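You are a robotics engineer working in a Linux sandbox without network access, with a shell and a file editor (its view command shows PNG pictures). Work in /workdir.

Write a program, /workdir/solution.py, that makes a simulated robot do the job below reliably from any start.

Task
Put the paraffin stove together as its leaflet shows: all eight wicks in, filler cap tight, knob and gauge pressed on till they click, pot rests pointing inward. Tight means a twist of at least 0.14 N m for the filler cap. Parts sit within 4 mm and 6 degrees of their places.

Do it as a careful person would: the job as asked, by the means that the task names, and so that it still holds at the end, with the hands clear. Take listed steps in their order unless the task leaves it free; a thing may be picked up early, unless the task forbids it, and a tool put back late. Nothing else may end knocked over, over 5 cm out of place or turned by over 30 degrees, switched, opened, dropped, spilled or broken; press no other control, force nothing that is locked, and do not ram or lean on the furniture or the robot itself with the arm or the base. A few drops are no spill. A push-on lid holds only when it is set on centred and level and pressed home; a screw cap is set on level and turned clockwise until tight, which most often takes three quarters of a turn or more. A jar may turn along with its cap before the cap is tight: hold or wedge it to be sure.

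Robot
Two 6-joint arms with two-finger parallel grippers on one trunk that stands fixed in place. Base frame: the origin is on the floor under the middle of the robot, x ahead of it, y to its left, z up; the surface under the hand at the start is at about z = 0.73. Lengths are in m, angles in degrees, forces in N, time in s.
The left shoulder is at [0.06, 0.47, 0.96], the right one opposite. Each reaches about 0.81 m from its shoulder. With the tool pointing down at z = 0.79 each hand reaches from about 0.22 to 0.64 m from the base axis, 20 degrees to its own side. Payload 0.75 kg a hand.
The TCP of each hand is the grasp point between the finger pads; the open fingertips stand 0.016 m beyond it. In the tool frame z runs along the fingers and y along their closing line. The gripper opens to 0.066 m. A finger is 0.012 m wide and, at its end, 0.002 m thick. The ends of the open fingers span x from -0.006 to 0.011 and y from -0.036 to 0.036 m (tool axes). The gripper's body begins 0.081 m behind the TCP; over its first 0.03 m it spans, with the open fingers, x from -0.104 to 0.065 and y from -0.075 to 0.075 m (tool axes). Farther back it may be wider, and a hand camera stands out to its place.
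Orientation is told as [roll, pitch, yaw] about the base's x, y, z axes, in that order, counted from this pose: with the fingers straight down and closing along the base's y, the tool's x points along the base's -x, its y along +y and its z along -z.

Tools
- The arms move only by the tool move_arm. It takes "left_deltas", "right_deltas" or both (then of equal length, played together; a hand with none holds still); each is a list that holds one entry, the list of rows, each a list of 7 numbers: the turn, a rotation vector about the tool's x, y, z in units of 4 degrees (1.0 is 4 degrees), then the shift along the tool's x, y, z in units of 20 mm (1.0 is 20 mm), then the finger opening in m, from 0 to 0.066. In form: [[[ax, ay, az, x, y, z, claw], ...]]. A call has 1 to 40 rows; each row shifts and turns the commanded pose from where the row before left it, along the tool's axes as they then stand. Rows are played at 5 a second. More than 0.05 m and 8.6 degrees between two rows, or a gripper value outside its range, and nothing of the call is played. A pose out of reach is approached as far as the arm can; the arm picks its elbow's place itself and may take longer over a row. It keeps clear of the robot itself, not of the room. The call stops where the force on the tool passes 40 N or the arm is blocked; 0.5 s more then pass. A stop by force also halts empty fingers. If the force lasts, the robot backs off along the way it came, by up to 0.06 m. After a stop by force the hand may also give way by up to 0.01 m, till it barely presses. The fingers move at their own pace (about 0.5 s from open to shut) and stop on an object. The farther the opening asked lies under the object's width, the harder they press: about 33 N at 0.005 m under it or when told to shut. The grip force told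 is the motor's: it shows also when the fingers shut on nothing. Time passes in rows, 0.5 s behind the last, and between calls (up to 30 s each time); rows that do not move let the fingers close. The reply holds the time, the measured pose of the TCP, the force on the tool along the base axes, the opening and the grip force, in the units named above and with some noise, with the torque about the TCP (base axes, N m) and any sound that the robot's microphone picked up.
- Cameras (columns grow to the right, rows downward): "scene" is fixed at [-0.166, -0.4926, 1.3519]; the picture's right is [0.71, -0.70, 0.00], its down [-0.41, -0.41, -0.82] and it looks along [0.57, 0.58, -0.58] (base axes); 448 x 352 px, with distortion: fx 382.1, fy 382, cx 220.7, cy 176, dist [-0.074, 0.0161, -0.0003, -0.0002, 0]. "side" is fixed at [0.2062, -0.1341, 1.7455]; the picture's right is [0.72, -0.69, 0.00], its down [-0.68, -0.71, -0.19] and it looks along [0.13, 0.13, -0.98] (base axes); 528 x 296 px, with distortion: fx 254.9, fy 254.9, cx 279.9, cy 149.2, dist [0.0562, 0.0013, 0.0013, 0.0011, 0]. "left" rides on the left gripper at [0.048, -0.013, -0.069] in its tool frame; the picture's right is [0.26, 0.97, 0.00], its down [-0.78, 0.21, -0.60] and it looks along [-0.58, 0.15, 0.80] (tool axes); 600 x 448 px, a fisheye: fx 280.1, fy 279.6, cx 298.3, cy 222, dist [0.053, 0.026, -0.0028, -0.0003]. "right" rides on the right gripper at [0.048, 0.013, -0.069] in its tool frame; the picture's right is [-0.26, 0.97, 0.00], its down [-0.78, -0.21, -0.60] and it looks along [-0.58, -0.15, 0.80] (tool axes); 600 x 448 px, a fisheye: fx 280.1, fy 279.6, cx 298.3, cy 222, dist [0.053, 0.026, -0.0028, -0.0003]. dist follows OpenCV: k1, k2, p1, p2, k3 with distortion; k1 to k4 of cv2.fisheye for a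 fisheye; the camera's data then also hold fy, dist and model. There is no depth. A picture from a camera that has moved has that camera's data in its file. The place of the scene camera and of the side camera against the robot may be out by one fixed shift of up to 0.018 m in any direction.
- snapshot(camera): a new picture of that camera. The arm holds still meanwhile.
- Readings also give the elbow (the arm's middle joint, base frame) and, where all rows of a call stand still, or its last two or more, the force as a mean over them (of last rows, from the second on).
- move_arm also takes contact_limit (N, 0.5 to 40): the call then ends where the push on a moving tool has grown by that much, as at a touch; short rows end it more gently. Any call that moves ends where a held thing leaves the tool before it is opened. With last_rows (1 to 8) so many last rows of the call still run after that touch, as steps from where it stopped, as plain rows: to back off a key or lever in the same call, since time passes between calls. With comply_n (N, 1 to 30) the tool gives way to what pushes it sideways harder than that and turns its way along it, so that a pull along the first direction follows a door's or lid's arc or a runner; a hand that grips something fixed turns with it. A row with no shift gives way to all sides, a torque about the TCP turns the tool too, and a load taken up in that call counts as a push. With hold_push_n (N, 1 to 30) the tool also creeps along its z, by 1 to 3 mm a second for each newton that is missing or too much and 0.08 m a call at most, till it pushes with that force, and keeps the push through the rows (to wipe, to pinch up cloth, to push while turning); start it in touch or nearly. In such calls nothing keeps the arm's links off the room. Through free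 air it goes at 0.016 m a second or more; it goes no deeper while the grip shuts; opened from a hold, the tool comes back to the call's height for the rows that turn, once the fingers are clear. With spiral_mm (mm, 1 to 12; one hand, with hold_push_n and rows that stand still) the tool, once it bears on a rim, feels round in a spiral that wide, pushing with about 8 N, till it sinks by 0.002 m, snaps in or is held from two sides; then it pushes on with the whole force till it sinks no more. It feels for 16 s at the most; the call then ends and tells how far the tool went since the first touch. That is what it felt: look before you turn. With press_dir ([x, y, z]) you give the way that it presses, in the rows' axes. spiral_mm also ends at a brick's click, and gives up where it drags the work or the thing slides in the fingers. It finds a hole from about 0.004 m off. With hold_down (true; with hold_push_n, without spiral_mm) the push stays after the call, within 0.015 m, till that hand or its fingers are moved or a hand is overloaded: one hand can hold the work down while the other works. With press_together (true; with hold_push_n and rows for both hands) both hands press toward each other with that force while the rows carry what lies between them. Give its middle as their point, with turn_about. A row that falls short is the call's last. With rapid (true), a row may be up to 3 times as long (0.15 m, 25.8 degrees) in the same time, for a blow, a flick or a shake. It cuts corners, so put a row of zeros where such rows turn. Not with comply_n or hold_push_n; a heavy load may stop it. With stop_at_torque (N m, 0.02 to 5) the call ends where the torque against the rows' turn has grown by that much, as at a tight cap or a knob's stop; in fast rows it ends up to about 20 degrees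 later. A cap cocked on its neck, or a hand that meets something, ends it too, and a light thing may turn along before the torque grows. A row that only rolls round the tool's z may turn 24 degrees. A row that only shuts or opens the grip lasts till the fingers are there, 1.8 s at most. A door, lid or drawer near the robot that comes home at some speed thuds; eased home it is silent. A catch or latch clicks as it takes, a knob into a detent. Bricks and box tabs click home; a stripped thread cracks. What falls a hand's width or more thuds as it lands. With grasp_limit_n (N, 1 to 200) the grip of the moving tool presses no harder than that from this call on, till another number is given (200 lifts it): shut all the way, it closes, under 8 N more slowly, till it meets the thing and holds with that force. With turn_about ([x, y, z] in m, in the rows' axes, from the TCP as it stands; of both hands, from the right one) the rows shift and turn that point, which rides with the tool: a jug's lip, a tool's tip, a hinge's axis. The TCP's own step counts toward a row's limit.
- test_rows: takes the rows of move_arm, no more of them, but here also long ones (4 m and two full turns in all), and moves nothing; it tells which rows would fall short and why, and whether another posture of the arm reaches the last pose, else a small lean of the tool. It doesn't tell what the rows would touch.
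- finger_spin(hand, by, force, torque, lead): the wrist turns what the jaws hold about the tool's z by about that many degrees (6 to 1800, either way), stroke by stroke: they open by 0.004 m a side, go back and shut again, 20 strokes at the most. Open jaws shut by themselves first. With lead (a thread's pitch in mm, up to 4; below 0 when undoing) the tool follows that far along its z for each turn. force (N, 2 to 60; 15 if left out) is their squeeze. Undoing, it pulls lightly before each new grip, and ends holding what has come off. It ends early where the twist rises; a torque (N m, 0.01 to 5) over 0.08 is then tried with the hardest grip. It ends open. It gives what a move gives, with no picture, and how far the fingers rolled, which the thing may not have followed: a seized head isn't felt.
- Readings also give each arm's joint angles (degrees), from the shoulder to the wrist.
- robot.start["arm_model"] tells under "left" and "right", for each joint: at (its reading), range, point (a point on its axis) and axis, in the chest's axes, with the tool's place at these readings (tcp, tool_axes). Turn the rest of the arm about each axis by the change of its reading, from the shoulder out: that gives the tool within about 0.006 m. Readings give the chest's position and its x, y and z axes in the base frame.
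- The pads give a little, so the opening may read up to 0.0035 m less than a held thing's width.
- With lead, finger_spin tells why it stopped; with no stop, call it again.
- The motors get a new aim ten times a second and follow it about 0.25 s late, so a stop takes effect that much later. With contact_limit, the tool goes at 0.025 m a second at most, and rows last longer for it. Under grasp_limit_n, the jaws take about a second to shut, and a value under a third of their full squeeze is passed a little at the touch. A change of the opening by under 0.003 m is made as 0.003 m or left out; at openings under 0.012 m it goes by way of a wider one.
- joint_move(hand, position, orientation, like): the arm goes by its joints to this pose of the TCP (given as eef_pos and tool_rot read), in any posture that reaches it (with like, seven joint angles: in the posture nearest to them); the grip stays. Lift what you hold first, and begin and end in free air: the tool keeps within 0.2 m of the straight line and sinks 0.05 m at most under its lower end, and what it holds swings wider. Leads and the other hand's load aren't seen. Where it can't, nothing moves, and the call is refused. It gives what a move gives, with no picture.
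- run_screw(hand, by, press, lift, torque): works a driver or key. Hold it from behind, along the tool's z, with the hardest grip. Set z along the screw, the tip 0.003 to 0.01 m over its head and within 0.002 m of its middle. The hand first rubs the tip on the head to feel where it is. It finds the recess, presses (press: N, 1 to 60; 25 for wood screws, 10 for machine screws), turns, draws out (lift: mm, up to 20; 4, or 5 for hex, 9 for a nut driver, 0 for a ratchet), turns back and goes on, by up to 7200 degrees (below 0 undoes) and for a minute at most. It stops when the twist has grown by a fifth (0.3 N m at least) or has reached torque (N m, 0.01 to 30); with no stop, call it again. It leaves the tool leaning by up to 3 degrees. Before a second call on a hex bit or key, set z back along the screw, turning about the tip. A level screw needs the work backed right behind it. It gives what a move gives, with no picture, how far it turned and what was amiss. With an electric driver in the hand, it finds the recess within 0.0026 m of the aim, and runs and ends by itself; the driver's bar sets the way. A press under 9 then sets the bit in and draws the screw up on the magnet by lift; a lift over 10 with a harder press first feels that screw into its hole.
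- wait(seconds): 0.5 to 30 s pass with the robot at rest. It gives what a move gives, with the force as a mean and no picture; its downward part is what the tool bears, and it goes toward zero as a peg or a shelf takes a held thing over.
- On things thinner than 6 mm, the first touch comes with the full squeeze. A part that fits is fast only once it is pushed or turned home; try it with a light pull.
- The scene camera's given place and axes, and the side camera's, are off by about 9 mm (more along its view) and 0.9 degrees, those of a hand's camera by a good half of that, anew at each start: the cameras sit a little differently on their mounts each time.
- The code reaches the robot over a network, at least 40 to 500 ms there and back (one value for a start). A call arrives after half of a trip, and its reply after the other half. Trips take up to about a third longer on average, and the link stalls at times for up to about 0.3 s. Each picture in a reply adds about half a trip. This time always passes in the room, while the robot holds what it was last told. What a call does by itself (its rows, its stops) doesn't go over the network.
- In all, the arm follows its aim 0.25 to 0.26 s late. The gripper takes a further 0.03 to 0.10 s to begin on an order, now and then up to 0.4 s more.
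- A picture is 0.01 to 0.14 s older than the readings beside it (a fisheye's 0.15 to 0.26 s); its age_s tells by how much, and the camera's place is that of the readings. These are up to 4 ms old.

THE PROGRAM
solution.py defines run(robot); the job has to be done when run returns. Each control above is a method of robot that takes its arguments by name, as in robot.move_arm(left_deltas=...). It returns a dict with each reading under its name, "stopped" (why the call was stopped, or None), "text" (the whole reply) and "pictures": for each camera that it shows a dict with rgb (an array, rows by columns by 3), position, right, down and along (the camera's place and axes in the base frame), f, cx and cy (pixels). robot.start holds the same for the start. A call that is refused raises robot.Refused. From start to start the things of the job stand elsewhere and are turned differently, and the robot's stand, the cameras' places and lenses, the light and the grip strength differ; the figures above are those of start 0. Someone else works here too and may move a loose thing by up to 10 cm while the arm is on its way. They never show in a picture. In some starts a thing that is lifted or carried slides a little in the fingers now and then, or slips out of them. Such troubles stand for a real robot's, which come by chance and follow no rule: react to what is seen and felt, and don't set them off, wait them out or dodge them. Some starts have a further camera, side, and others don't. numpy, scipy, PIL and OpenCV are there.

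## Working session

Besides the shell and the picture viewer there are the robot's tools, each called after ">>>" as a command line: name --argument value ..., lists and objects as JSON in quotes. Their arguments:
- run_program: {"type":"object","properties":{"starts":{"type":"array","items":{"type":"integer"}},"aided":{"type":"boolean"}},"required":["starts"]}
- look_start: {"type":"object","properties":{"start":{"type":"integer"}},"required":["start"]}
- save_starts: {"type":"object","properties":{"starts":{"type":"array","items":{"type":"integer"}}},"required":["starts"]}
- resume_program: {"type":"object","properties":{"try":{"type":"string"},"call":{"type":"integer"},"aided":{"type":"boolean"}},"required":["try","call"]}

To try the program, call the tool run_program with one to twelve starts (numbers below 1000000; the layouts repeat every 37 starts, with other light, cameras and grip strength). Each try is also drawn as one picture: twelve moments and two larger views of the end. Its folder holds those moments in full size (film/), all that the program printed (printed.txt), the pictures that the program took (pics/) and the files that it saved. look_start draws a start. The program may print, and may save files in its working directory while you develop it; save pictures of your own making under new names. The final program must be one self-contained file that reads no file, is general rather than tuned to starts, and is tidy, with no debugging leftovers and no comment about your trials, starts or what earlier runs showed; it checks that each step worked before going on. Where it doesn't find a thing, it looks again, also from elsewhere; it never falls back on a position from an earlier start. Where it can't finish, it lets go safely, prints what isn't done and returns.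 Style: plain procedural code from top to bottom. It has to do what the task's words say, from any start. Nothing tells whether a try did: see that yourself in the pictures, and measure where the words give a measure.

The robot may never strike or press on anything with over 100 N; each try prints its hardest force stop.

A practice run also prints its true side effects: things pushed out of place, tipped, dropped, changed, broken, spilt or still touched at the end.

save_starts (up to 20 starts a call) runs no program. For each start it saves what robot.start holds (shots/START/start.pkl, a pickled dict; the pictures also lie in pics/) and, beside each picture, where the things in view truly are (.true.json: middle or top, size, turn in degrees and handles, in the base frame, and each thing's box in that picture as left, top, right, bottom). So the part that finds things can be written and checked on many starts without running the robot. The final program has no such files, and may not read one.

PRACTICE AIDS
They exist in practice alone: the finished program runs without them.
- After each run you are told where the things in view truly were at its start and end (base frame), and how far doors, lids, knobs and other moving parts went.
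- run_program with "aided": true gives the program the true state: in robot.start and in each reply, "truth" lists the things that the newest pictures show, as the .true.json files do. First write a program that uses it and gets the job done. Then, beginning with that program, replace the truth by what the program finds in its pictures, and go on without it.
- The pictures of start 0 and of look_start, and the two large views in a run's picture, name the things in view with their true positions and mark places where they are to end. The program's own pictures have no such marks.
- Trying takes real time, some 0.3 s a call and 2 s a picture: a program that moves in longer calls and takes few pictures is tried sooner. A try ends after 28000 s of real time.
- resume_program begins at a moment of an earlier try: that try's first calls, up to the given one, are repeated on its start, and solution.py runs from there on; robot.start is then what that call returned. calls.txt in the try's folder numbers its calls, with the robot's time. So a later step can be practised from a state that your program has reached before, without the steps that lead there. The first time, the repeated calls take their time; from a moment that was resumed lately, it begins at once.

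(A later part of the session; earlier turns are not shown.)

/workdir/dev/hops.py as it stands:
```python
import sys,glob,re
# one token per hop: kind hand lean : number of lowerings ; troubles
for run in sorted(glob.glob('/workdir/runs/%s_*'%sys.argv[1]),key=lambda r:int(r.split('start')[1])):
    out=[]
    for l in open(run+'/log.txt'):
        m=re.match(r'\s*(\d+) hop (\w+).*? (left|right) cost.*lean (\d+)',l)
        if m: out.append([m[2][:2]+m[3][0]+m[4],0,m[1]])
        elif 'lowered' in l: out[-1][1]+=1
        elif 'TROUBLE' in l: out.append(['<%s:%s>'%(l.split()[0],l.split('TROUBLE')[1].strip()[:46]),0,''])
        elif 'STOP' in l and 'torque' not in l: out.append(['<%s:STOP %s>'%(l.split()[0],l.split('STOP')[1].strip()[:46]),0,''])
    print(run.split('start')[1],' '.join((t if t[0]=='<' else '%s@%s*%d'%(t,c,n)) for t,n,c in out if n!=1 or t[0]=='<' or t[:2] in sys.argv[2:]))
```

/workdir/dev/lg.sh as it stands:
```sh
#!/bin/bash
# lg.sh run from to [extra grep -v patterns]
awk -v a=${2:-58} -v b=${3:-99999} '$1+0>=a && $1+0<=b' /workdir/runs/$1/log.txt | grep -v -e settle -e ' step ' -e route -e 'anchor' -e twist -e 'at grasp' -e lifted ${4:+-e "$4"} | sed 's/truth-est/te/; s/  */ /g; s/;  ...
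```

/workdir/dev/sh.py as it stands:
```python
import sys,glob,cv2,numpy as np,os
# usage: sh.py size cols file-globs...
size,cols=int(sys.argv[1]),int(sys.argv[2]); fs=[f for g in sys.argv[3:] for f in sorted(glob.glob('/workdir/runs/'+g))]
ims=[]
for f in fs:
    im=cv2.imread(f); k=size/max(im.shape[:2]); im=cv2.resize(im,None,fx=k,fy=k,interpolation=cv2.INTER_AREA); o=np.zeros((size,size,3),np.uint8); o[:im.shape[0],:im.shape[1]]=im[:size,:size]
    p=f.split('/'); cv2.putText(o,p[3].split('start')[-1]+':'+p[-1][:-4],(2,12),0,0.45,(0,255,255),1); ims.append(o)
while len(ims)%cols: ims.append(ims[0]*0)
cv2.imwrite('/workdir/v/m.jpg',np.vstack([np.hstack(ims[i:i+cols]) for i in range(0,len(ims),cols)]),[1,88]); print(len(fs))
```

View /workdir/v/m.jpg

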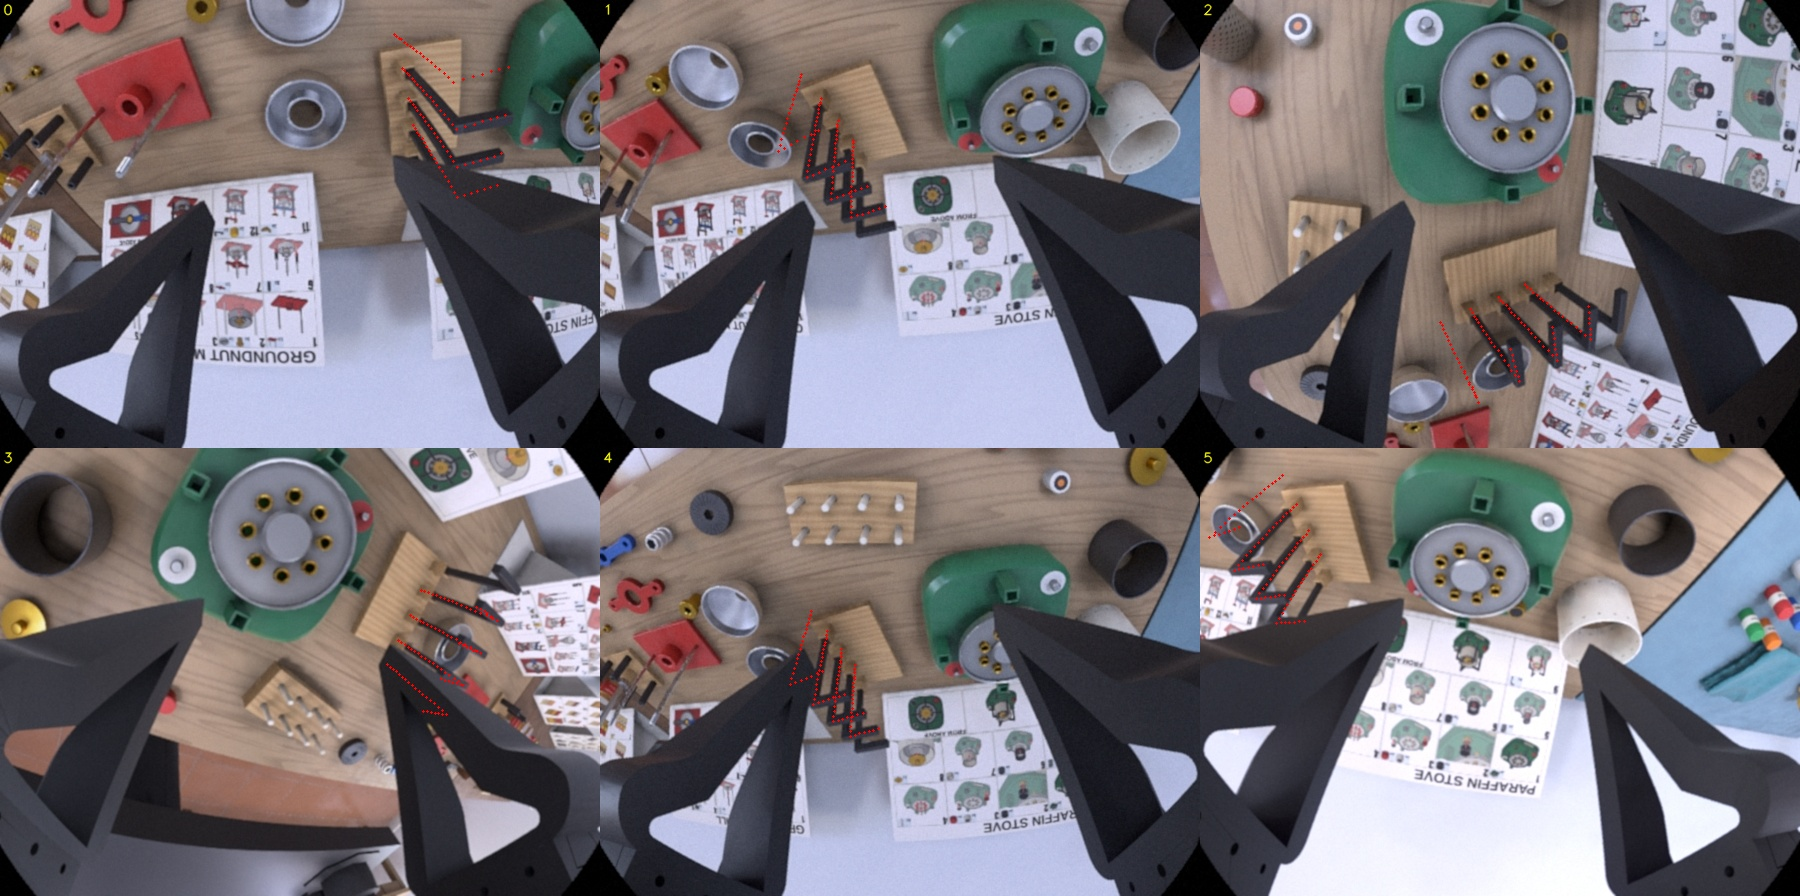

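```bash
cd /workdir && grep -e "   tank" -e TROUBLE -e "again: tank" -e haul -e pull runs/054_start83/log.txt | awk '$1>=186 && $1<520' | cut -c1-130; python3 dev/sh.py 400 4 '054_start83/show/01[3459]?_tank.jpg' '054_start83/show/024[5-9]_tank.jpg' '054_start83/show/0[23]??_tank.jpg' >/dev/null; python3 dev/sh.py 400 4 '054_start83/show/01[3-9]?_tank.jpg' '054_start83/show/02??_tank.jpg'; n=$(grep "left the tool" runs/054_start89/log.txt | head -1 | awk '{print $1}'); dev/lg.sh 054_start89 $((n-25)) $((n+1)); python3 dev/hops.py 054
```

```text
 186    tank 0.20/263 [  7.3  14.1 -10.5   0.1]
 186 again: tank 0.50 [ 9.  56.4 12.2]
 186    tank 0.89/1326 [-1.3 -0.4  1.1 -0. ]
 188 haul [ 0.569 -0.077  0.56  -0.008  0.391  0.006]
 188 pull left [ 0.569 -0.077] [-0.009  0.069] [-0.084  0.     0.067] lean 40
 191    tank 0.44/56 [ 1.4 -2.   1.9  0.1]
 191 TROUBLE the tank is not where it was 
 241    tank 0.91/1231 [ 0.091 -0.137 -0.075 -0.261]
 243 haul [ 0.569 -0.077  0.56  -0.008  0.39   0.005]
 243 pull left [ 0.569 -0.077] [-0.009  0.069] [-0.084  0.     0.067] lean 40
 246    tank 0.48/60 [-0.012  0.168 -0.119 -0.178]
 246 TROUBLE the tank is not where it was 
 296    tank 0.80/1259 [-0.024  0.176 -0.156  0.367]
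 298 haul [ 0.569 -0.078  0.56  -0.008  0.39   0.005]
 298 pull left [ 0.569 -0.078] [-0.009  0.069] [-0.084  0.     0.067] lean 40
 301    tank 0.48/63 [-0.139  0.378 -0.106 -0.323]
 301 TROUBLE the tank is not where it was 
 351    tank 0.86/1229 [ 0.003 -0.275 -0.071  0.023]
 353 haul [ 0.569 -0.077  0.56  -0.008  0.39   0.006]
 353 pull left [ 0.569 -0.077] [-0.009  0.069] [-0.084  0.     0.067] lean 40
 356    tank 0.50/64 [-0.017  0.569 -0.051 -0.145]
 360    pulled [-18.7  68.2  -0.5] [ 6.7 -9.7  0.3] 0.017
 364    tank 0.45/65 [-0.5  4.  -1.1 -0.5]
 364 TROUBLE the tank is not where it was slid to 
 398    tank 0.86/1333 [-0.3  3.1 -0.7  0.7]
 400 haul [ 0.548 -0.012  0.548 -0.012  0.393  0.027]
 418 haul [ 0.548 -0.012  0.548 -0.012  0.393  0.027]
 418 pull right [ 0.548 -0.012] [-0.078  0.019] [-0.    -0.084  0.067] lean 16
 421    tank 0.86/158 [-0.117 -0.155  0.171  0.878]
 425    pulled [-75.8  12.2  -1.3] [ 7.8  4.3 -7.5] 0.0174
 429    tank 0.79/160 [-6.3  8.7  8.   0.8]
 431 haul [ 0.48  -0.012  0.48  -0.012  0.397  0.023]
 431 pull right [ 0.48  -0.012] [-0.042  0.017] [-0.    -0.084  0.067] lean 8
 433    tank 0.83/150 [ 0.2 -0.1 -0.1  1.2]
 437    pulled [-38.8  12.    1.2] [ 5.5  1.2 -5.1] 0.017
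 441    tank 0.84/168 [-1.3  1.4  1.6  0.9]
 443 haul [ 0.442 -0.004  0.442 -0.004  0.397  0.017]
 443 pull left [ 0.442 -0.004] [-0.045  0.022] [-0.    -0.084  0.067] lean 0
 446    tank 0.88/161 [ 0.3  1.1 -0.2  0.1]
 451    pulled [-47.3  26.6   1.4] [ 6.1 -6.6 -8.7] 0.017
 455    tank 0.85/169 [-0.   1.2  1.3  0.1]
 457 haul [0.395 0.021 0.395 0.021 0.395 0.021]
 468    tank 0.83/57 [-0.113 -0.644 -0.094  0.388]
 482    tank 0.78/63 [ 0.014 -0.124  0.129  0.173]
 487    tank 0.71/152 [ 0.1 -1.3 -0.3  1.4]
10
1040 lowered in 16 [0.199 0.185 0.073] mouth 39.0 [0.2 0.5 1.9]
1049 tank 0.65/483 [0.058 0.269 0.013 0.284]
1049 seat pot rest 0.77/285 [-0.2 -0.5 -0.5 0.2 -0.7 -1.2] 
1051 hop pot rest left cost 6.7 [0.002 0. 0.134] lean 20 from [0.455 0.009] to [0.359 0.08 ] goal [0.359 0.08 ]
1058 tank 0.63/255 [-0.428 -0.155 -0.085 -0.638]
1058 seat pot rest 0.65/208 [ 0.2 -0.2 0.6 -0.2 -0.6 -2.3] 
1060 tank 0.60/283 [-0.056 -0.042 0.047 -0.665]
1060 seat pot rest 0.62/245 [ 0.2 -0.2 0.5 -0.3 -0.7 -2.3] 
1063 width 0.0092
1065 !! heard: thud, thud  8 (left hand): the held thing left the tool
1066 !! heard: thud
1066 TROUBLE the left arm was stopped: stopped in row 8 (left hand): the held thing left the tool
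81 por20@683*2
82 gal20@205*2
83 <152:the tank is not where it was slid to> <191:the tank is not where it was> <246:the tank is not where it was> <301:the tank is not where it was> <364:the tank is not where it was slid to>
84 gal20@234*2 por52@946*9 por20@1110*0 <1116:the pot rest is not where it was>
85 inl0@658*0 <661:the inner sleeve is not where it was> pol20@964*0 <977:STOP stopped in row 10 (left hand): the held thing > <978:the left arm was stopped: stopped in row 10 (l>
86 knl20@254*11 inl0@674*0 <681:STOP stopped in row 7 (left hand): the held thing l> <682:the left arm was stopped: stopped in row 7 (le>
87 
88 knl10@267*2 hel0@691*0 <693:the heat shield is not where it was>
89 gal20@235*4 wir30@503*2 inl0@667*4 pol20@1051*0 <1065:STOP stopped in row 8 (left hand): the held thing l> <1066:the left arm was stopped: stopped in row 8 (le> por50@1100*0 <1106:the pot rest is not where it was> por40@1156*0 <1162:the pot rest is not where it was> pol30@1212*0 <1219:the pot rest is not where it was> pol20@1269*0 <1276:the pot rest is not where it was> por60@1310*0 <1316:the pot rest is not where it was> pol52@1366*0 <1373:the pot rest is not where it was> pol30@1423*0 <1430:the pot rest is not where it was>
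90 knr30@268*2 wir30@349*2
91 
92 inl0@76*0 <78:the inner sleeve is not where it was> por40@778*0 <785:the pot rest is not where it was> por50@819*0 <825:the pot rest is not where it was> <877:no hand can take the pot rest to its place> <929:no hand can take the pot rest to its place> <981:no hand can take the pot rest to its place> <1017:no hand can take the pot rest to its place> <1067:no hand can take the pot rest to its place> <1119:no hand can take the pot rest to its place>
```

View /workdir/v/m.jpg

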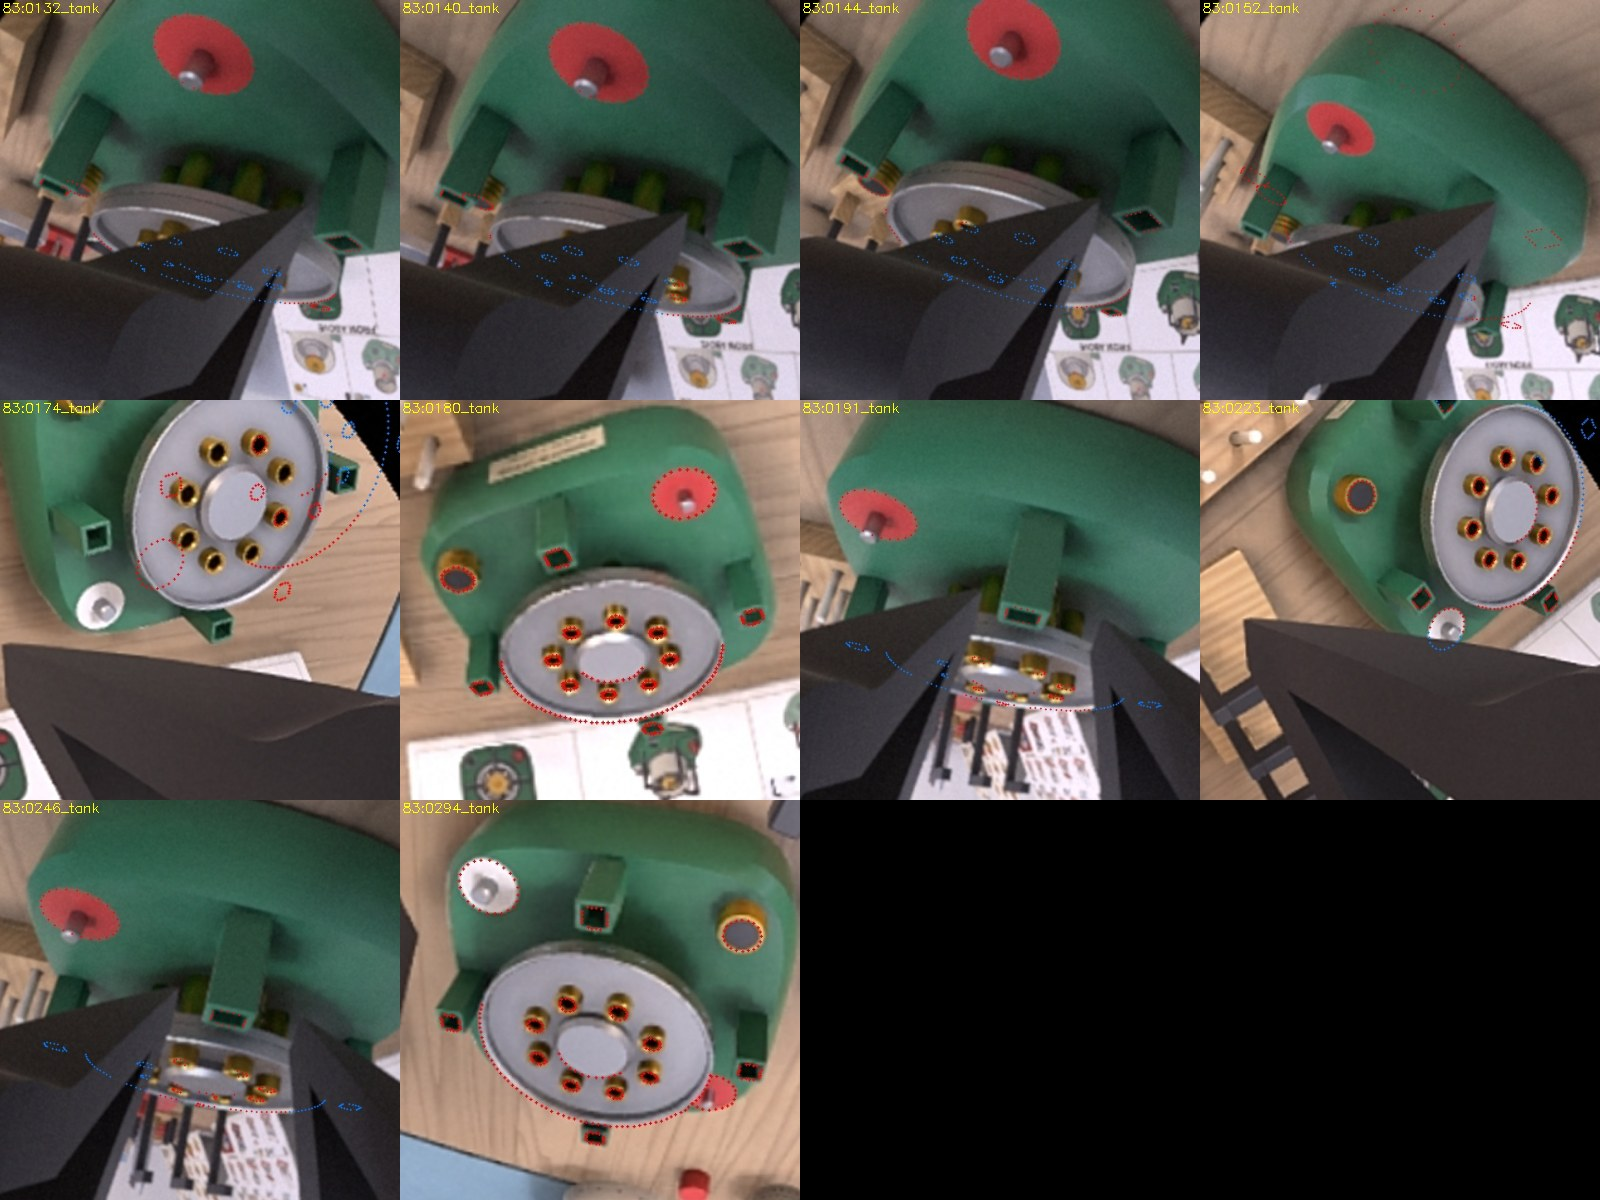

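```bash
cd /workdir && ls dev src && wc -l src/* && cat src/45_survey.py
```

```text
dev:
__pycache__
arm0.py
build.py
build_dev.py
cal.py
cam.py
collect.py
env.py
fing1.py
fing2.pkl
fing2.py
fr1.py
geo1.pkl
geo1.py
geo2.pkl
geo2.py
geo3.py
geo4.py
geo5.pkl
geo5.py
harness.py
hops.py
kin.py
lay.py
lg.sh
lib.py
lint.py
main.py
main_all.py
main_drop.py
main_mix.py
main_mix2.py
main_res.py
main_rests.py
mont.py
p26.sh
plot.py
prof.py
refit.py
reload.py
res.txt
sh.py
show.py
slides.py
stub.py
sub.py
sweep.py
t1.py
t10.py
t11.py
t12.py
t13.py
t14.py
t15.py
t16.py
t17.py
t18.py
t19.py
t2.py
t20.py
t21.py
t22.py
t23.py
t24.py
t25.py
t26.py
t27.py
t28.py
t29.py
t3.py
t30.py
t31.py
t32.py
t33.py
t34.py
t35.py
t36.py
t37.py
t38.py
t39.py
t4.py
t40.py
t41.py
t5.py
t6.py
t7.py
t8.py
t9.py
top.py
vw.py
wk.py
worlds

src:
10_base.py
20_camera.py
30_calib.py
40_parts.py
45_survey.py
50_motion.py
60_plan.py
70_carry.py
80_tank.py
90_job.py
   251 src/10_base.py
   260 src/20_camera.py
   139 src/30_calib.py
   222 src/40_parts.py
   138 src/45_survey.py
   239 src/50_motion.py
   107 src/60_plan.py
   422 src/70_carry.py
   176 src/80_tank.py
   363 src/90_job.py
  2317 total


# ---------------------------------------------------------------- looking round

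SURVEY = [(0.52, 0.30, 12), (0.42, 0.30, 0), (0.29, 0.28, 0), (0.29, 0.04, 0), (0.39, 0.05, 8), (0.46, 0.08, 20)]
WORKSPACE = ([0.47, 0.0], [0.26, 0.42])
TABLE_TOP = ([0.5, 0.0], [0.3, 0.85])


def survey_poses(hand, roll):
    return [pose(leaning(0, lean, SIDE[hand] * roll / 3), [x, -SIDE[hand] * y, 1.02]) for x, y, lean in SURVEY]


def viewing_pose(hand, point, distance, roll, swing, lean):
    """A reachable pose, well above the table, with a point in the free part of the picture; or None."""
    bearing = heading(point - SHOULDER[hand])
    for share, farther, more in grid([1, 0.6, 0.2], [0, 0.04, 0.09, 0.14], np.arange(0, 60 - lean, 3)):
        axes = turn("z", bearing + share * swing) @ turn("y", -lean - more) @ turn("z", -share * swing) @ DOWN @ turn("z", roll)
        tool = pose(axes, point - axes @ ((distance + farther) * np.array([-0.2, 0, 0.98]) + arms[hand].mount[:3, 3]))
        joints = joints_for(hand, tool)
        if joints is not None and joints[2] > 32 and tool[2, 3] > 0.95 and tool[0, 3] < 0.56:
            return tool
    return None


def glance(hand, tool):
    """Takes a picture from a pose high above everything."""
    follow(hand, [joints_for(hand, tool)], grip=OPEN)
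    return snap(hand)


def learn_camera(hand):
    """Finds a camera's place on its hand, and its rough colours, from the fingers against the wall."""
    arm = arms[hand]
    for lean in (50, 60, 40):
        views = [glance(hand, pose(leaning(0, lean), [0.42, -SIDE[hand] * 0.25, 1.08]))]
        set_grip(hand, 0.04)
        views.append(snap(hand))
        arm.grey = 0.6 * np.median(views[0].rgb[views[0].free > 0], axis=0)
        if fit_fingers(hand, [refresh(view) for view in views]):
            return
    raise Trouble("the %s camera does not make out its fingers" % hand)


def calibrate(roll):
    """Looks over the table and round the tank with each hand, and fits the arms to what was seen. Returns the views."""
    views, sights = [], []
    follow("right", [joints_for("right", home("right"))])
    for hand in HANDS:
        learn_camera(hand)
        views += [glance(hand, tool) for tool in survey_poses(hand, roll)]
        sights += sight_tank([view for view in views if view.hand == hand], [0.52, 0.05], 0.24)
        if not sights:
            raise Trouble("the tank is not in sight")
        middle = at_height(np.median([(view.camera @ view.sight.pose)[:3, 3] for view in sights], axis=0), TABLE + 0.1)
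        tools = [viewing_pose(hand, middle, 0.24, *way) for way in ((-120, 0, 6), (-50, 60, 20), (0, 0, 30), (50, -60, 20), (120, 0, 6))]
        close = [glance(hand, tool) for tool in tools if tool is not None]
        views, sights = views + close, sights + sight_tank(close, middle, 0.08)
        follow(hand, [joints_for(hand, home(hand))])
    adjust_arms(sights)
    for hand in HANDS:
        arms[hand].grey = plate_grey([refresh(view) for view in sights if view.hand == hand])
    sights = [view for view in views if measure_tank(refresh(view), world.tank, [1, 1, 1, 0.003, 0.003, 0.003])]
    misses = adjust_arms(sights)
    LOG("calibration", misses.round(1), *[(arm.offset, arm.shift * 1000) for arm in arms.values()])  #dev
    if min(sum(view.hand == hand and miss < 5 for view, miss in zip(sights, misses)) for hand in HANDS) < 5:
        raise Trouble("the views of the tank disagree")
    return [refresh(view) for view in views]


def look_round(roll, hands=HANDS):
    """Views of the whole table and of the wanted part's place; with a roll, more of them and with the hands turned by it."""
    views, places = [], [top_of(part.kind, part.pose) for part in [world.wanted] if part]
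    for hand in hands:
        points = [*places, *grid([0.36, 0.58] if roll else [], [-SIDE[hand] * 0.24, -SIDE[hand] * 0.06], [TABLE + 0.03])]
        for tool in survey_poses(hand, roll) + [viewing_pose(hand, point, 0.3, SIDE[hand] * roll, 0, 0) for point in points]:
            if tool is not None:
                travel(hand, tool, OPEN)
                views.append(snap(hand))
    return views


def look_aside():
    """Views of the table to the left and to the right of the stove's parts."""
    views = []
    for hand in HANDS:
        for x, y, lean in ((0.3, 0.52, 0), (0.42, 0.5, 0), (0.52, 0.52, 15), (0.45, 0.64, 8), (0.3, 0.64, 0)):
            travel(hand, pose(leaning(0, lean), [x, -SIDE[hand] * y, 1.06]), OPEN)
            views.append(snap(hand))
    return views


def at_rest(station, frame):
    """How a part that was set upright into a station comes to lean there."""
    return pivoted(frame, turn("y", station.tilt), [0, 0, station.depth / 2])


def by_posts(rack, views):
    """The bars of the pot rests also fit a rack that is turned round or one hole further on; their dark posts decide."""
    posts = np.concatenate([RACKS["pot rest"].holes + [0.003, 0, height] for height in (0.05, 0.07, 0.09)])
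    ways = [rack @ pose(turn("z", yaw), (x, y, 0)) for yaw, x in ((0, 0), (180, 0.062)) for y in (0, -0.042, 0.042)]
    return min(ways, key=lambda way: sum(colour_at(views, apply(way, [post]))[0] for post in posts))


def find_parts(views):
    """Notes where each part and the two racks stand."""
    loose = {kind: spot_round(kind, views, *WORKSPACE) for kind in SHAPES if kind != "wick"}
    racks = {kind: spot_rack(kind, views, *WORKSPACE, range(0, 180, 3), rack.holes) for kind, rack in RACKS.items()}
    LOG("racks", [round(float(match), 2) for match, _ in racks.values()])  #dev
    missing = [kind for kind, frame in loose.items() if frame is None] + [kind for kind, (match, _) in racks.items() if match < 0.2]
    if missing:
        raise Trouble("not in sight: " + ", ".join(missing))
    world.racks = {"wick": racks["wick"][1], "pot rest": by_posts(racks["pot rest"][1], views)}
    world.holes = [Record(kind=kind, pose=world.racks[kind] @ pose(turn("z", spin), place), place=place, depth=rack.depth, rise=rack.rise,
                          tilt=rack.tilt, play=0.0008, on_tank=False, misses=0)
                   for kind, spins in (("wick", [0]), ("pot rest", [0, 90, 180, 270]))
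                   for rack in [RACKS[kind]] for spin in spins for place in rack.holes]
    standing = ([(kind, frame, None) for kind, frame in loose.items()]
                + [(hole.kind, at_rest(hole, hole.pose), hole) for hole in world.holes[:12]])
    world.parts = [Record(kind=kind, pose=frame, hole=hole, held=False, fitted=False, fallen=False, cramped=False, goal=None, mishaps=[])
                   for kind, frame, hole in standing]
    map_room(views)


def map_room(views):
    """Notes how far the parts spread, and fences off the leaflet behind them and other people's things at both sides."""
    skin = np.concatenate([apply(part.pose, corners_of(part.kind)) for part in world.parts])
    world.low, world.high = skin[:, :2].min(axis=0), skin[:, :2].max(axis=0)
    world.back = max(world.high[0] + 0.025, world.tank[0, 3] + 0.16)
    xs, ys, bare = np.arange(world.low[0], world.back - 0.05, CELL), world.high[1] + np.arange(0.04, 0.2, CELL), 0
    for low, high in ((-0.15, 0), (0.06, 0.12)):
        patch = grid(xs[:100:5], world.high[1] + np.linspace(low, high, 10), [TABLE])
        colour = colour_at([view for view in views if view.hand == "left"], patch)
        bare = bare + mean_likeness(views, (colour, (1.2, 0.2, 0.25)), xs, ys, TABLE)
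    left, right = ys[(ndimage.median_filter(bare, 7) < 0.45).any(axis=0)].min(initial=ys[-1]), world.low[1] - 0.05
    world.spots = grid(xs[::5], np.arange(world.low[1], left, 0.01), [TABLE])
    world.fences = [solid(pose(place=(x, y, TABLE)), 0, height, 0, (1, 1))
                    for x, y, height in ((world.back + 1, 0, 0.3), (0, left + 1, 0.065), (0, right - 1, 0.08), (0, right - 1.12, 0.16))]
```

```bash
cd /workdir && cat src/40_parts.py
```

```text
# ---------------------------------------------------------------- the parts
# A part's frame has the origin under its middle; a pot rest's is under its post, with x along its bar.
# Rings are the level circles that show as edges: radius, height, colour step and which side of them shows.

SHAPES = {
    "cap": Record(radius=0.0163, height=0.017, hollow=False, tint="black", side="any",
                  rings=[(0.0163, 0.017, "any", "far"), (0.0163, 0, "any", "near")]),
    "gauge": Record(radius=0.013, height=0.022, hollow=False, tint="white", side="any",
                    rings=[(0.0086, 0.022, "dark", "all"), (0.013, 0.021, "light", "far")]),
    "knob": Record(radius=0.014, height=0.021, hollow=False, tint="red", side="any",
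                   rings=[(0.014, 0.021, "red", "far"), (0.014, 0, "any", "near")]),
    "wick": Record(radius=0.0037, height=0.062, hollow=False, tint="white", side="any",
                   rings=[(0.0036, 0.0616, "any", "all"), (0.0036, 0.0004, "any", "near")]),
    "inner sleeve": Record(radius=0.0255, height=0.074, hollow=True, tint="steel", side="any",
                           rings=[(0.023, 0.0735, "dark", "all"), (0.0254, 0.0735, "light", "far"), (0.0254, 0, "dark", "near"),
                                  (0.023, 0, "any", "far")]),
    "outer sleeve": Record(radius=0.0443, height=0.068, hollow=True, tint="soot", side="dark",
                           rings=[(0.0421, 0.0668, "dark", "all"), (0.0443, 0.0668, "any", "far"), (0.0443, 0, "dark", "near"),
                                  (0.0421, 0, "light", "far")]),
    "heat shield": Record(radius=0.0605, height=0.088, hollow=True, tint="white", side="any",
                          rings=[(0.058, 0.087, "dark", "all"), (0.0605, 0.087, "light", "far"), (0.0605, 0, "any", "near"),
                                 (0.058, 0, "any", "far")]),
    "flame spreader": Record(radius=0.029, height=0.0115, hollow=False, tint="brass", side=None,
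                             rings=[(0.029, 0.0115, "brass", "all")])}
POST = np.array([[-0.0046, -0.0046, 0], [0.0046, 0.0046, 0.148]])
BAR = np.array([[0.0046, -0.0046, 0.138], [0.05, 0.0046, 0.148]])
SPINE = np.concatenate([grid([0], [0], np.linspace(0.005, 0.143, 18)), grid(np.linspace(0.008, 0.045, 6), [0], [0.143])])
RACKS = {"wick": Record(holes=grid([-0.018, 0.018], [-0.054, -0.018, 0.018, 0.054], [0.006]), depth=0.02, rise=0.062, tilt=0),
         "pot rest": Record(holes=grid([0.0008], [-0.063, -0.021, 0.021, 0.063], [0.016]), depth=0.028, rise=0.04, tilt=3.3)}


def height_of(kind):
    return BAR[1, 2] if kind == "pot rest" else SHAPES[kind].height


def radius_of(kind):
    return BAR[1, 0] if kind == "pot rest" else SHAPES[kind].radius


def seeing(views, point, count=3):
    """The views that have a point in their free part and look at it most steeply."""
    views = [view for view in views if apply(inverse(view.camera), point)[2] > 0
             and sample(view.free, pixels_of(view, point[None]))[0] > 0.5]
    return sorted(views, key=lambda view: unit(point - view.camera[:3, 3])[2])[:count]


def colour_at(views, points):
    """The median colour of these points in the views that see them."""
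    colours = [sample(view.colour, pixels)[sample(view.free, pixels) > 0.5]
               for view in views for pixels in [pixels_of(view, points)]]
    colours = np.concatenate(colours + [np.zeros((0, 3))])
    return np.median(colours, axis=0) if len(colours) else np.full(3, 9.0)


def lying(frame):
    return frame[2, 2] < 0.95


def round_outline(kind, tipped):
    """A function that gives the edges of a round part, upright or tipped over, as they show from a place in its frame."""
    shape = SHAPES[kind]

    def outline_from(eye, view):
        rings = shape.rings
        if tipped:
            rings = [(shape.radius, end, "any", "all" if way * (eye[2] - end) > 0.03 else "near")
                     for end, way in ((0, -1), (shape.height, 1))]
        facing, half = heading(eye), np.degrees(np.arccos(min(1, shape.radius / length(eye[:2]))))
        spans = {"all": (0, 360), "far": (facing + half, facing + 360 - half), "near": (facing - half, facing + half)}
        edges = [arc([0, 0, height], radius, step, int((16 + 800 * radius) * np.ptp(spans[part]) / 360), *spans[part])
                 for radius, height, step, part in rings]
        for out in [turn("z", facing + way * half)[:, 0] for way in (-1, 1) if shape.side and half > 20]:
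            step = "any" if tipped else shape.side
            edges.append(line(shape.radius * out, shape.radius * out + [0, 0, shape.height], out, step, int(250 * shape.height)))
        outline = np.concatenate(edges)
        return outline[(length(outline[:, :2]) > shape.radius - 0.001) | (outline[:, 2] > 0.001)
                       | ~behind(outline[:, :3], eye, 1, shape.height - 0.001, shape.height, shape.radius - 0.004)]

    return outline_from


def looks_like(kind, views, frame):
    shape = SHAPES[kind]
    radius, height = (shape.radius - 0.001, shape.height - 0.012) if shape.hollow else (0.82 * shape.radius, shape.height)
    score = likeness(colour_at(views, apply(frame, arc([0, 0, height], radius, "any", 16)[:, :3])), shape.tint)
    if kind == "gauge":
        score = min(score, likeness(colour_at(views, apply(frame, [[0, 0, height]])), "orange"))
    return score


def spot_round(kind, views, middle, half):
    """The rough pose of a round part that stands on the table within half of a place, or None."""
    shape = SHAPES[kind]
    xs, ys = axes_round(middle, np.add(half, shape.radius + 0.005))
    ring, found = arc([0, 0, 0], shape.radius, "any", int(6000 * shape.radius)), []
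    for match, place in peaks(edge_match(edge_map(views, xs, ys, TABLE + shape.height), ring), xs, ys, 6):
        colour = looks_like(kind, seeing(views, place + [0, 0, shape.height]), pose(place=place))
        if match > 0.3 and colour > (0.12 if shape.hollow and match > 0.42 else 0.3):
            found.append((match * np.sqrt(colour), pose(place=place)))
    return max(found, key=lambda each: each[0])[1] if found else None


def on_side(kind, place, yaw):
    """The pose of a round part that lies on its side with its middle over a place."""
    shape = SHAPES[kind]
    return pose(turn("z", yaw) @ turn("y", 90), place + [0, 0, shape.radius]) @ pose(place=(0, 0, -shape.height / 2))


def spot_tipped(kind, views, middle, half):
    """Rough poses of a round part that lies on its side within half of a place."""
    shape = SHAPES[kind]
    xs, ys = axes_round(middle, np.add(half, shape.height))
    corners = np.multiply([[1, -1, 0], [1, 1, 0], [-1, 1, 0], [-1, -1, 0]], [shape.height / 2, shape.radius, 0])
    edges, matches = edge_map(views, xs, ys, TABLE + 1.4 * shape.radius), []
    for yaw in range(0, 180, 6):
        turned = corners @ turn("z", yaw).T
        sides = [edge_match(edges, line(a, b, unit(a + b), "any", 40), 2 * CELL) for a, b in zip(turned, np.roll(turned, 1, axis=0))]
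        matches.append(np.prod(np.maximum(sides, 0) + 0.02, axis=0))
    yaws = 6 * np.argmax(matches, axis=0)
    return [on_side(kind, place, yaws[xs.searchsorted(place[0]), ys.searchsorted(place[1])])
            for _, place in peaks(np.max(matches, axis=0), xs, ys, 8)]


def spot_pattern(image, xs, ys, spots, blanks, radius, yaws):
    """How well and where a map is high at the spots of a pattern and low at its blanks."""
    found = []
    for yaw in yaws:
        axes = turn("z", yaw)
        match, place = peaks(filtered(image, stamp(spots @ axes.T, radius)) - filtered(image, stamp(blanks @ axes.T, radius)), xs, ys)[0]
        found.append((match, pose(axes, place)))
    return max(found, key=lambda each: each[0])


def spot_rack(kind, views, middle, half, yaws, holes):
    """How well and where the tops of the wicks or pot rests in these holes of their rack show."""
    xs, ys = axes_round(middle, np.add(half, 0.1))
    if kind == "wick":
        white = mean_likeness(views, "white", xs, ys, TABLE + 0.066)
        blanks = np.concatenate([holes + shift for shift in grid([-0.012, 0.012], [-0.012, 0.012], [0])])
        return spot_pattern(white, xs, ys, holes, blanks, 0.004, yaws)
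    black = mean_likeness(views, "black", xs, ys, TABLE + 0.16)
    bars = np.concatenate([holes + [x, 0, 0] for x in np.arange(0.009, 0.054, 0.004)])
    blanks = np.concatenate([bars + [0, y, 0] for y in (-0.016, 0.016)] + [holes + [x, 0, 0] for x in (-0.006, 0.068)])
    return spot_pattern(black, xs, ys, bars, blanks, 0.005, yaws)


def spot_fallen(part, views):
    """Rough poses of a pot rest that lies about, from a random search among thin dark shapes where nothing else is known."""
    xs, ys = axes_round(part.pose[:3, 3], 0.27)
    zs, chance = TABLE + np.arange(0.004, 0.22, 2 * CELL), np.random.default_rng(0)
    others = np.concatenate([apply(other.pose, SPINE) for other in world.parts if other.kind == part.kind and other is not part])
    views = [blotted(view, under_spheres(view, with_radius(others, 0.007))) for view in views]
    black = np.stack([mean_likeness(views, "black", xs, ys, z) for z in zs], axis=2)
    thin = ndimage.uniform_filter(black, (3, 3, 1)) - ndimage.uniform_filter(black, (15, 15, 1))
    thin[xs < world.low[0]] = 0
    thin[thin > 0.12] *= gaps(with_radius(grid(xs, ys, zs)[thin.ravel() > 0.12]), solids(part)).min(axis=1) > 0.003
    if thin.max() <= 0.12:
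        return []

    def scores(frames):
        cells = (SPINE @ frames[:, :3, :3].swapaxes(1, 2) + frames[:, None, :3, 3] - [xs[0], ys[0], zs[0]]) / [CELL, CELL, 2 * CELL]
        return ndimage.map_coordinates(thin, np.moveaxis(cells, -1, 0), order=1).mean(axis=1)

    corners, others = chance.choice(grid(xs, ys, zs)[thin.ravel() > 0.12], (2, 400000))
    fitting = np.argsort(np.abs(length(corners - others) - 0.1))[:30000]
    posts = unit(corners - others)[fitting]
    bars = unit(np.cross(posts, chance.normal(size=posts.shape)))
    frames = np.tile(np.eye(4), (len(posts), 1, 1))
    frames[:, :3] = np.stack([bars, np.cross(posts, bars), posts, corners[fitting] - 0.143 * posts], axis=2)
    frames = frames[np.argsort(-scores(frames))[:40]]
    for size in (1, 1, 0.7, 0.5, 0.3):
        nudges = np.array([pose(place=SPINE[10]) @ from_vector(vector) @ pose(place=-SPINE[10])
                           for vector in chance.normal(size=(300, 6)) * size * [3, 3, 20, 0.003, 0.003, 0.006]])
        frames = np.array([frame @ nudges[scores(frame @ nudges).argmax()] for frame in frames])
    frames = frames[np.argsort(-scores(frames))]
    return [frame for k, frame in enumerate(frames) if all(length(apply(frame - other, SPINE)).max() > 0.015 for other in frames[:k])][:5]


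def spot_tank(views, middle, half, yaws):
    """How well and where the tank's green deck shows, whatever stands on it."""
    xs, ys = axes_round(middle, np.add(half, 0.1))
    border = np.concatenate([arc(corner, 0.045, "any", 7, heading(corner) - 45, heading(corner) + 45)
                             for corner in grid([-0.057, 0.057], [-0.057, 0.057], [0])]
                            + [line(*np.array([[0.102, -0.057, 0], [0.102, 0.057, 0]]) @ turn("z", yaw).T, turn("z", yaw)[:, 0], "any", 11)
                               for yaw in range(0, 360, 90)])
    inside, outside = (border[:, :3] + way * border[:, 6:9] for way in (-0.009, 0.012))
    return spot_pattern(mean_likeness(views, "green", xs, ys, TABLE + 0.04), xs, ys, inside, outside, 0.007, yaws)


def box_outline(eye, low, high):
    """The edges of a box that show against what lies behind it, and those of its lighter top."""
    edges, bounds = [], np.array([low, high])
    for along, a, b in ((0, 1, 2), (1, 2, 0), (2, 0, 1)):
        for i, j in ((0, 0), (0, 1), (1, 0), (1, 1)):
            ends, out = bounds.copy(), np.zeros(3)
            ends[:, a], ends[:, b], out[[a, b]] = bounds[i, a], bounds[j, b], [i - 0.5, j - 0.5]
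            faces, count = np.count_nonzero((eye - ends[0]) * out > 0), 4 + int(250 * (high[along] - low[along]))
            if faces == 1:
                edges.append(line(*ends, unit(out), "any", count))
            elif faces == 2 and out[2] > 0:
                edges.append(line(*ends, unit(out * [1, 1, 0]), "light", count))
    return np.concatenate(edges)


def through_box(points, eye, low, high):
    """Which points lie on a ray from the eye that passes through a box, before or behind them."""
    shares = (np.array([low, high])[:, None] - eye) / (points - eye + 1e-12)
    return np.maximum(shares.min(axis=0).max(axis=1), 0) < shares.max(axis=0).min(axis=1)


def rest_outline(sunk):
    """A function that gives the edges of a pot rest whose post is hidden up to a height."""
    def outline_from(eye, view):
        post = POST + [[0, 0, sunk], [0, 0, 0]]
        edges = [box_outline(eye, *post), box_outline(eye, *BAR)]
        outline = np.concatenate([part[~through_box(part[:, :3] + 3e-4 * part[:, 6:9], eye, *other)]
                                  for part, other in zip(edges, (BAR, post))])
        return outline[(outline[:, 2] > sunk) | (sunk == 0)]

    return outline_from
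```

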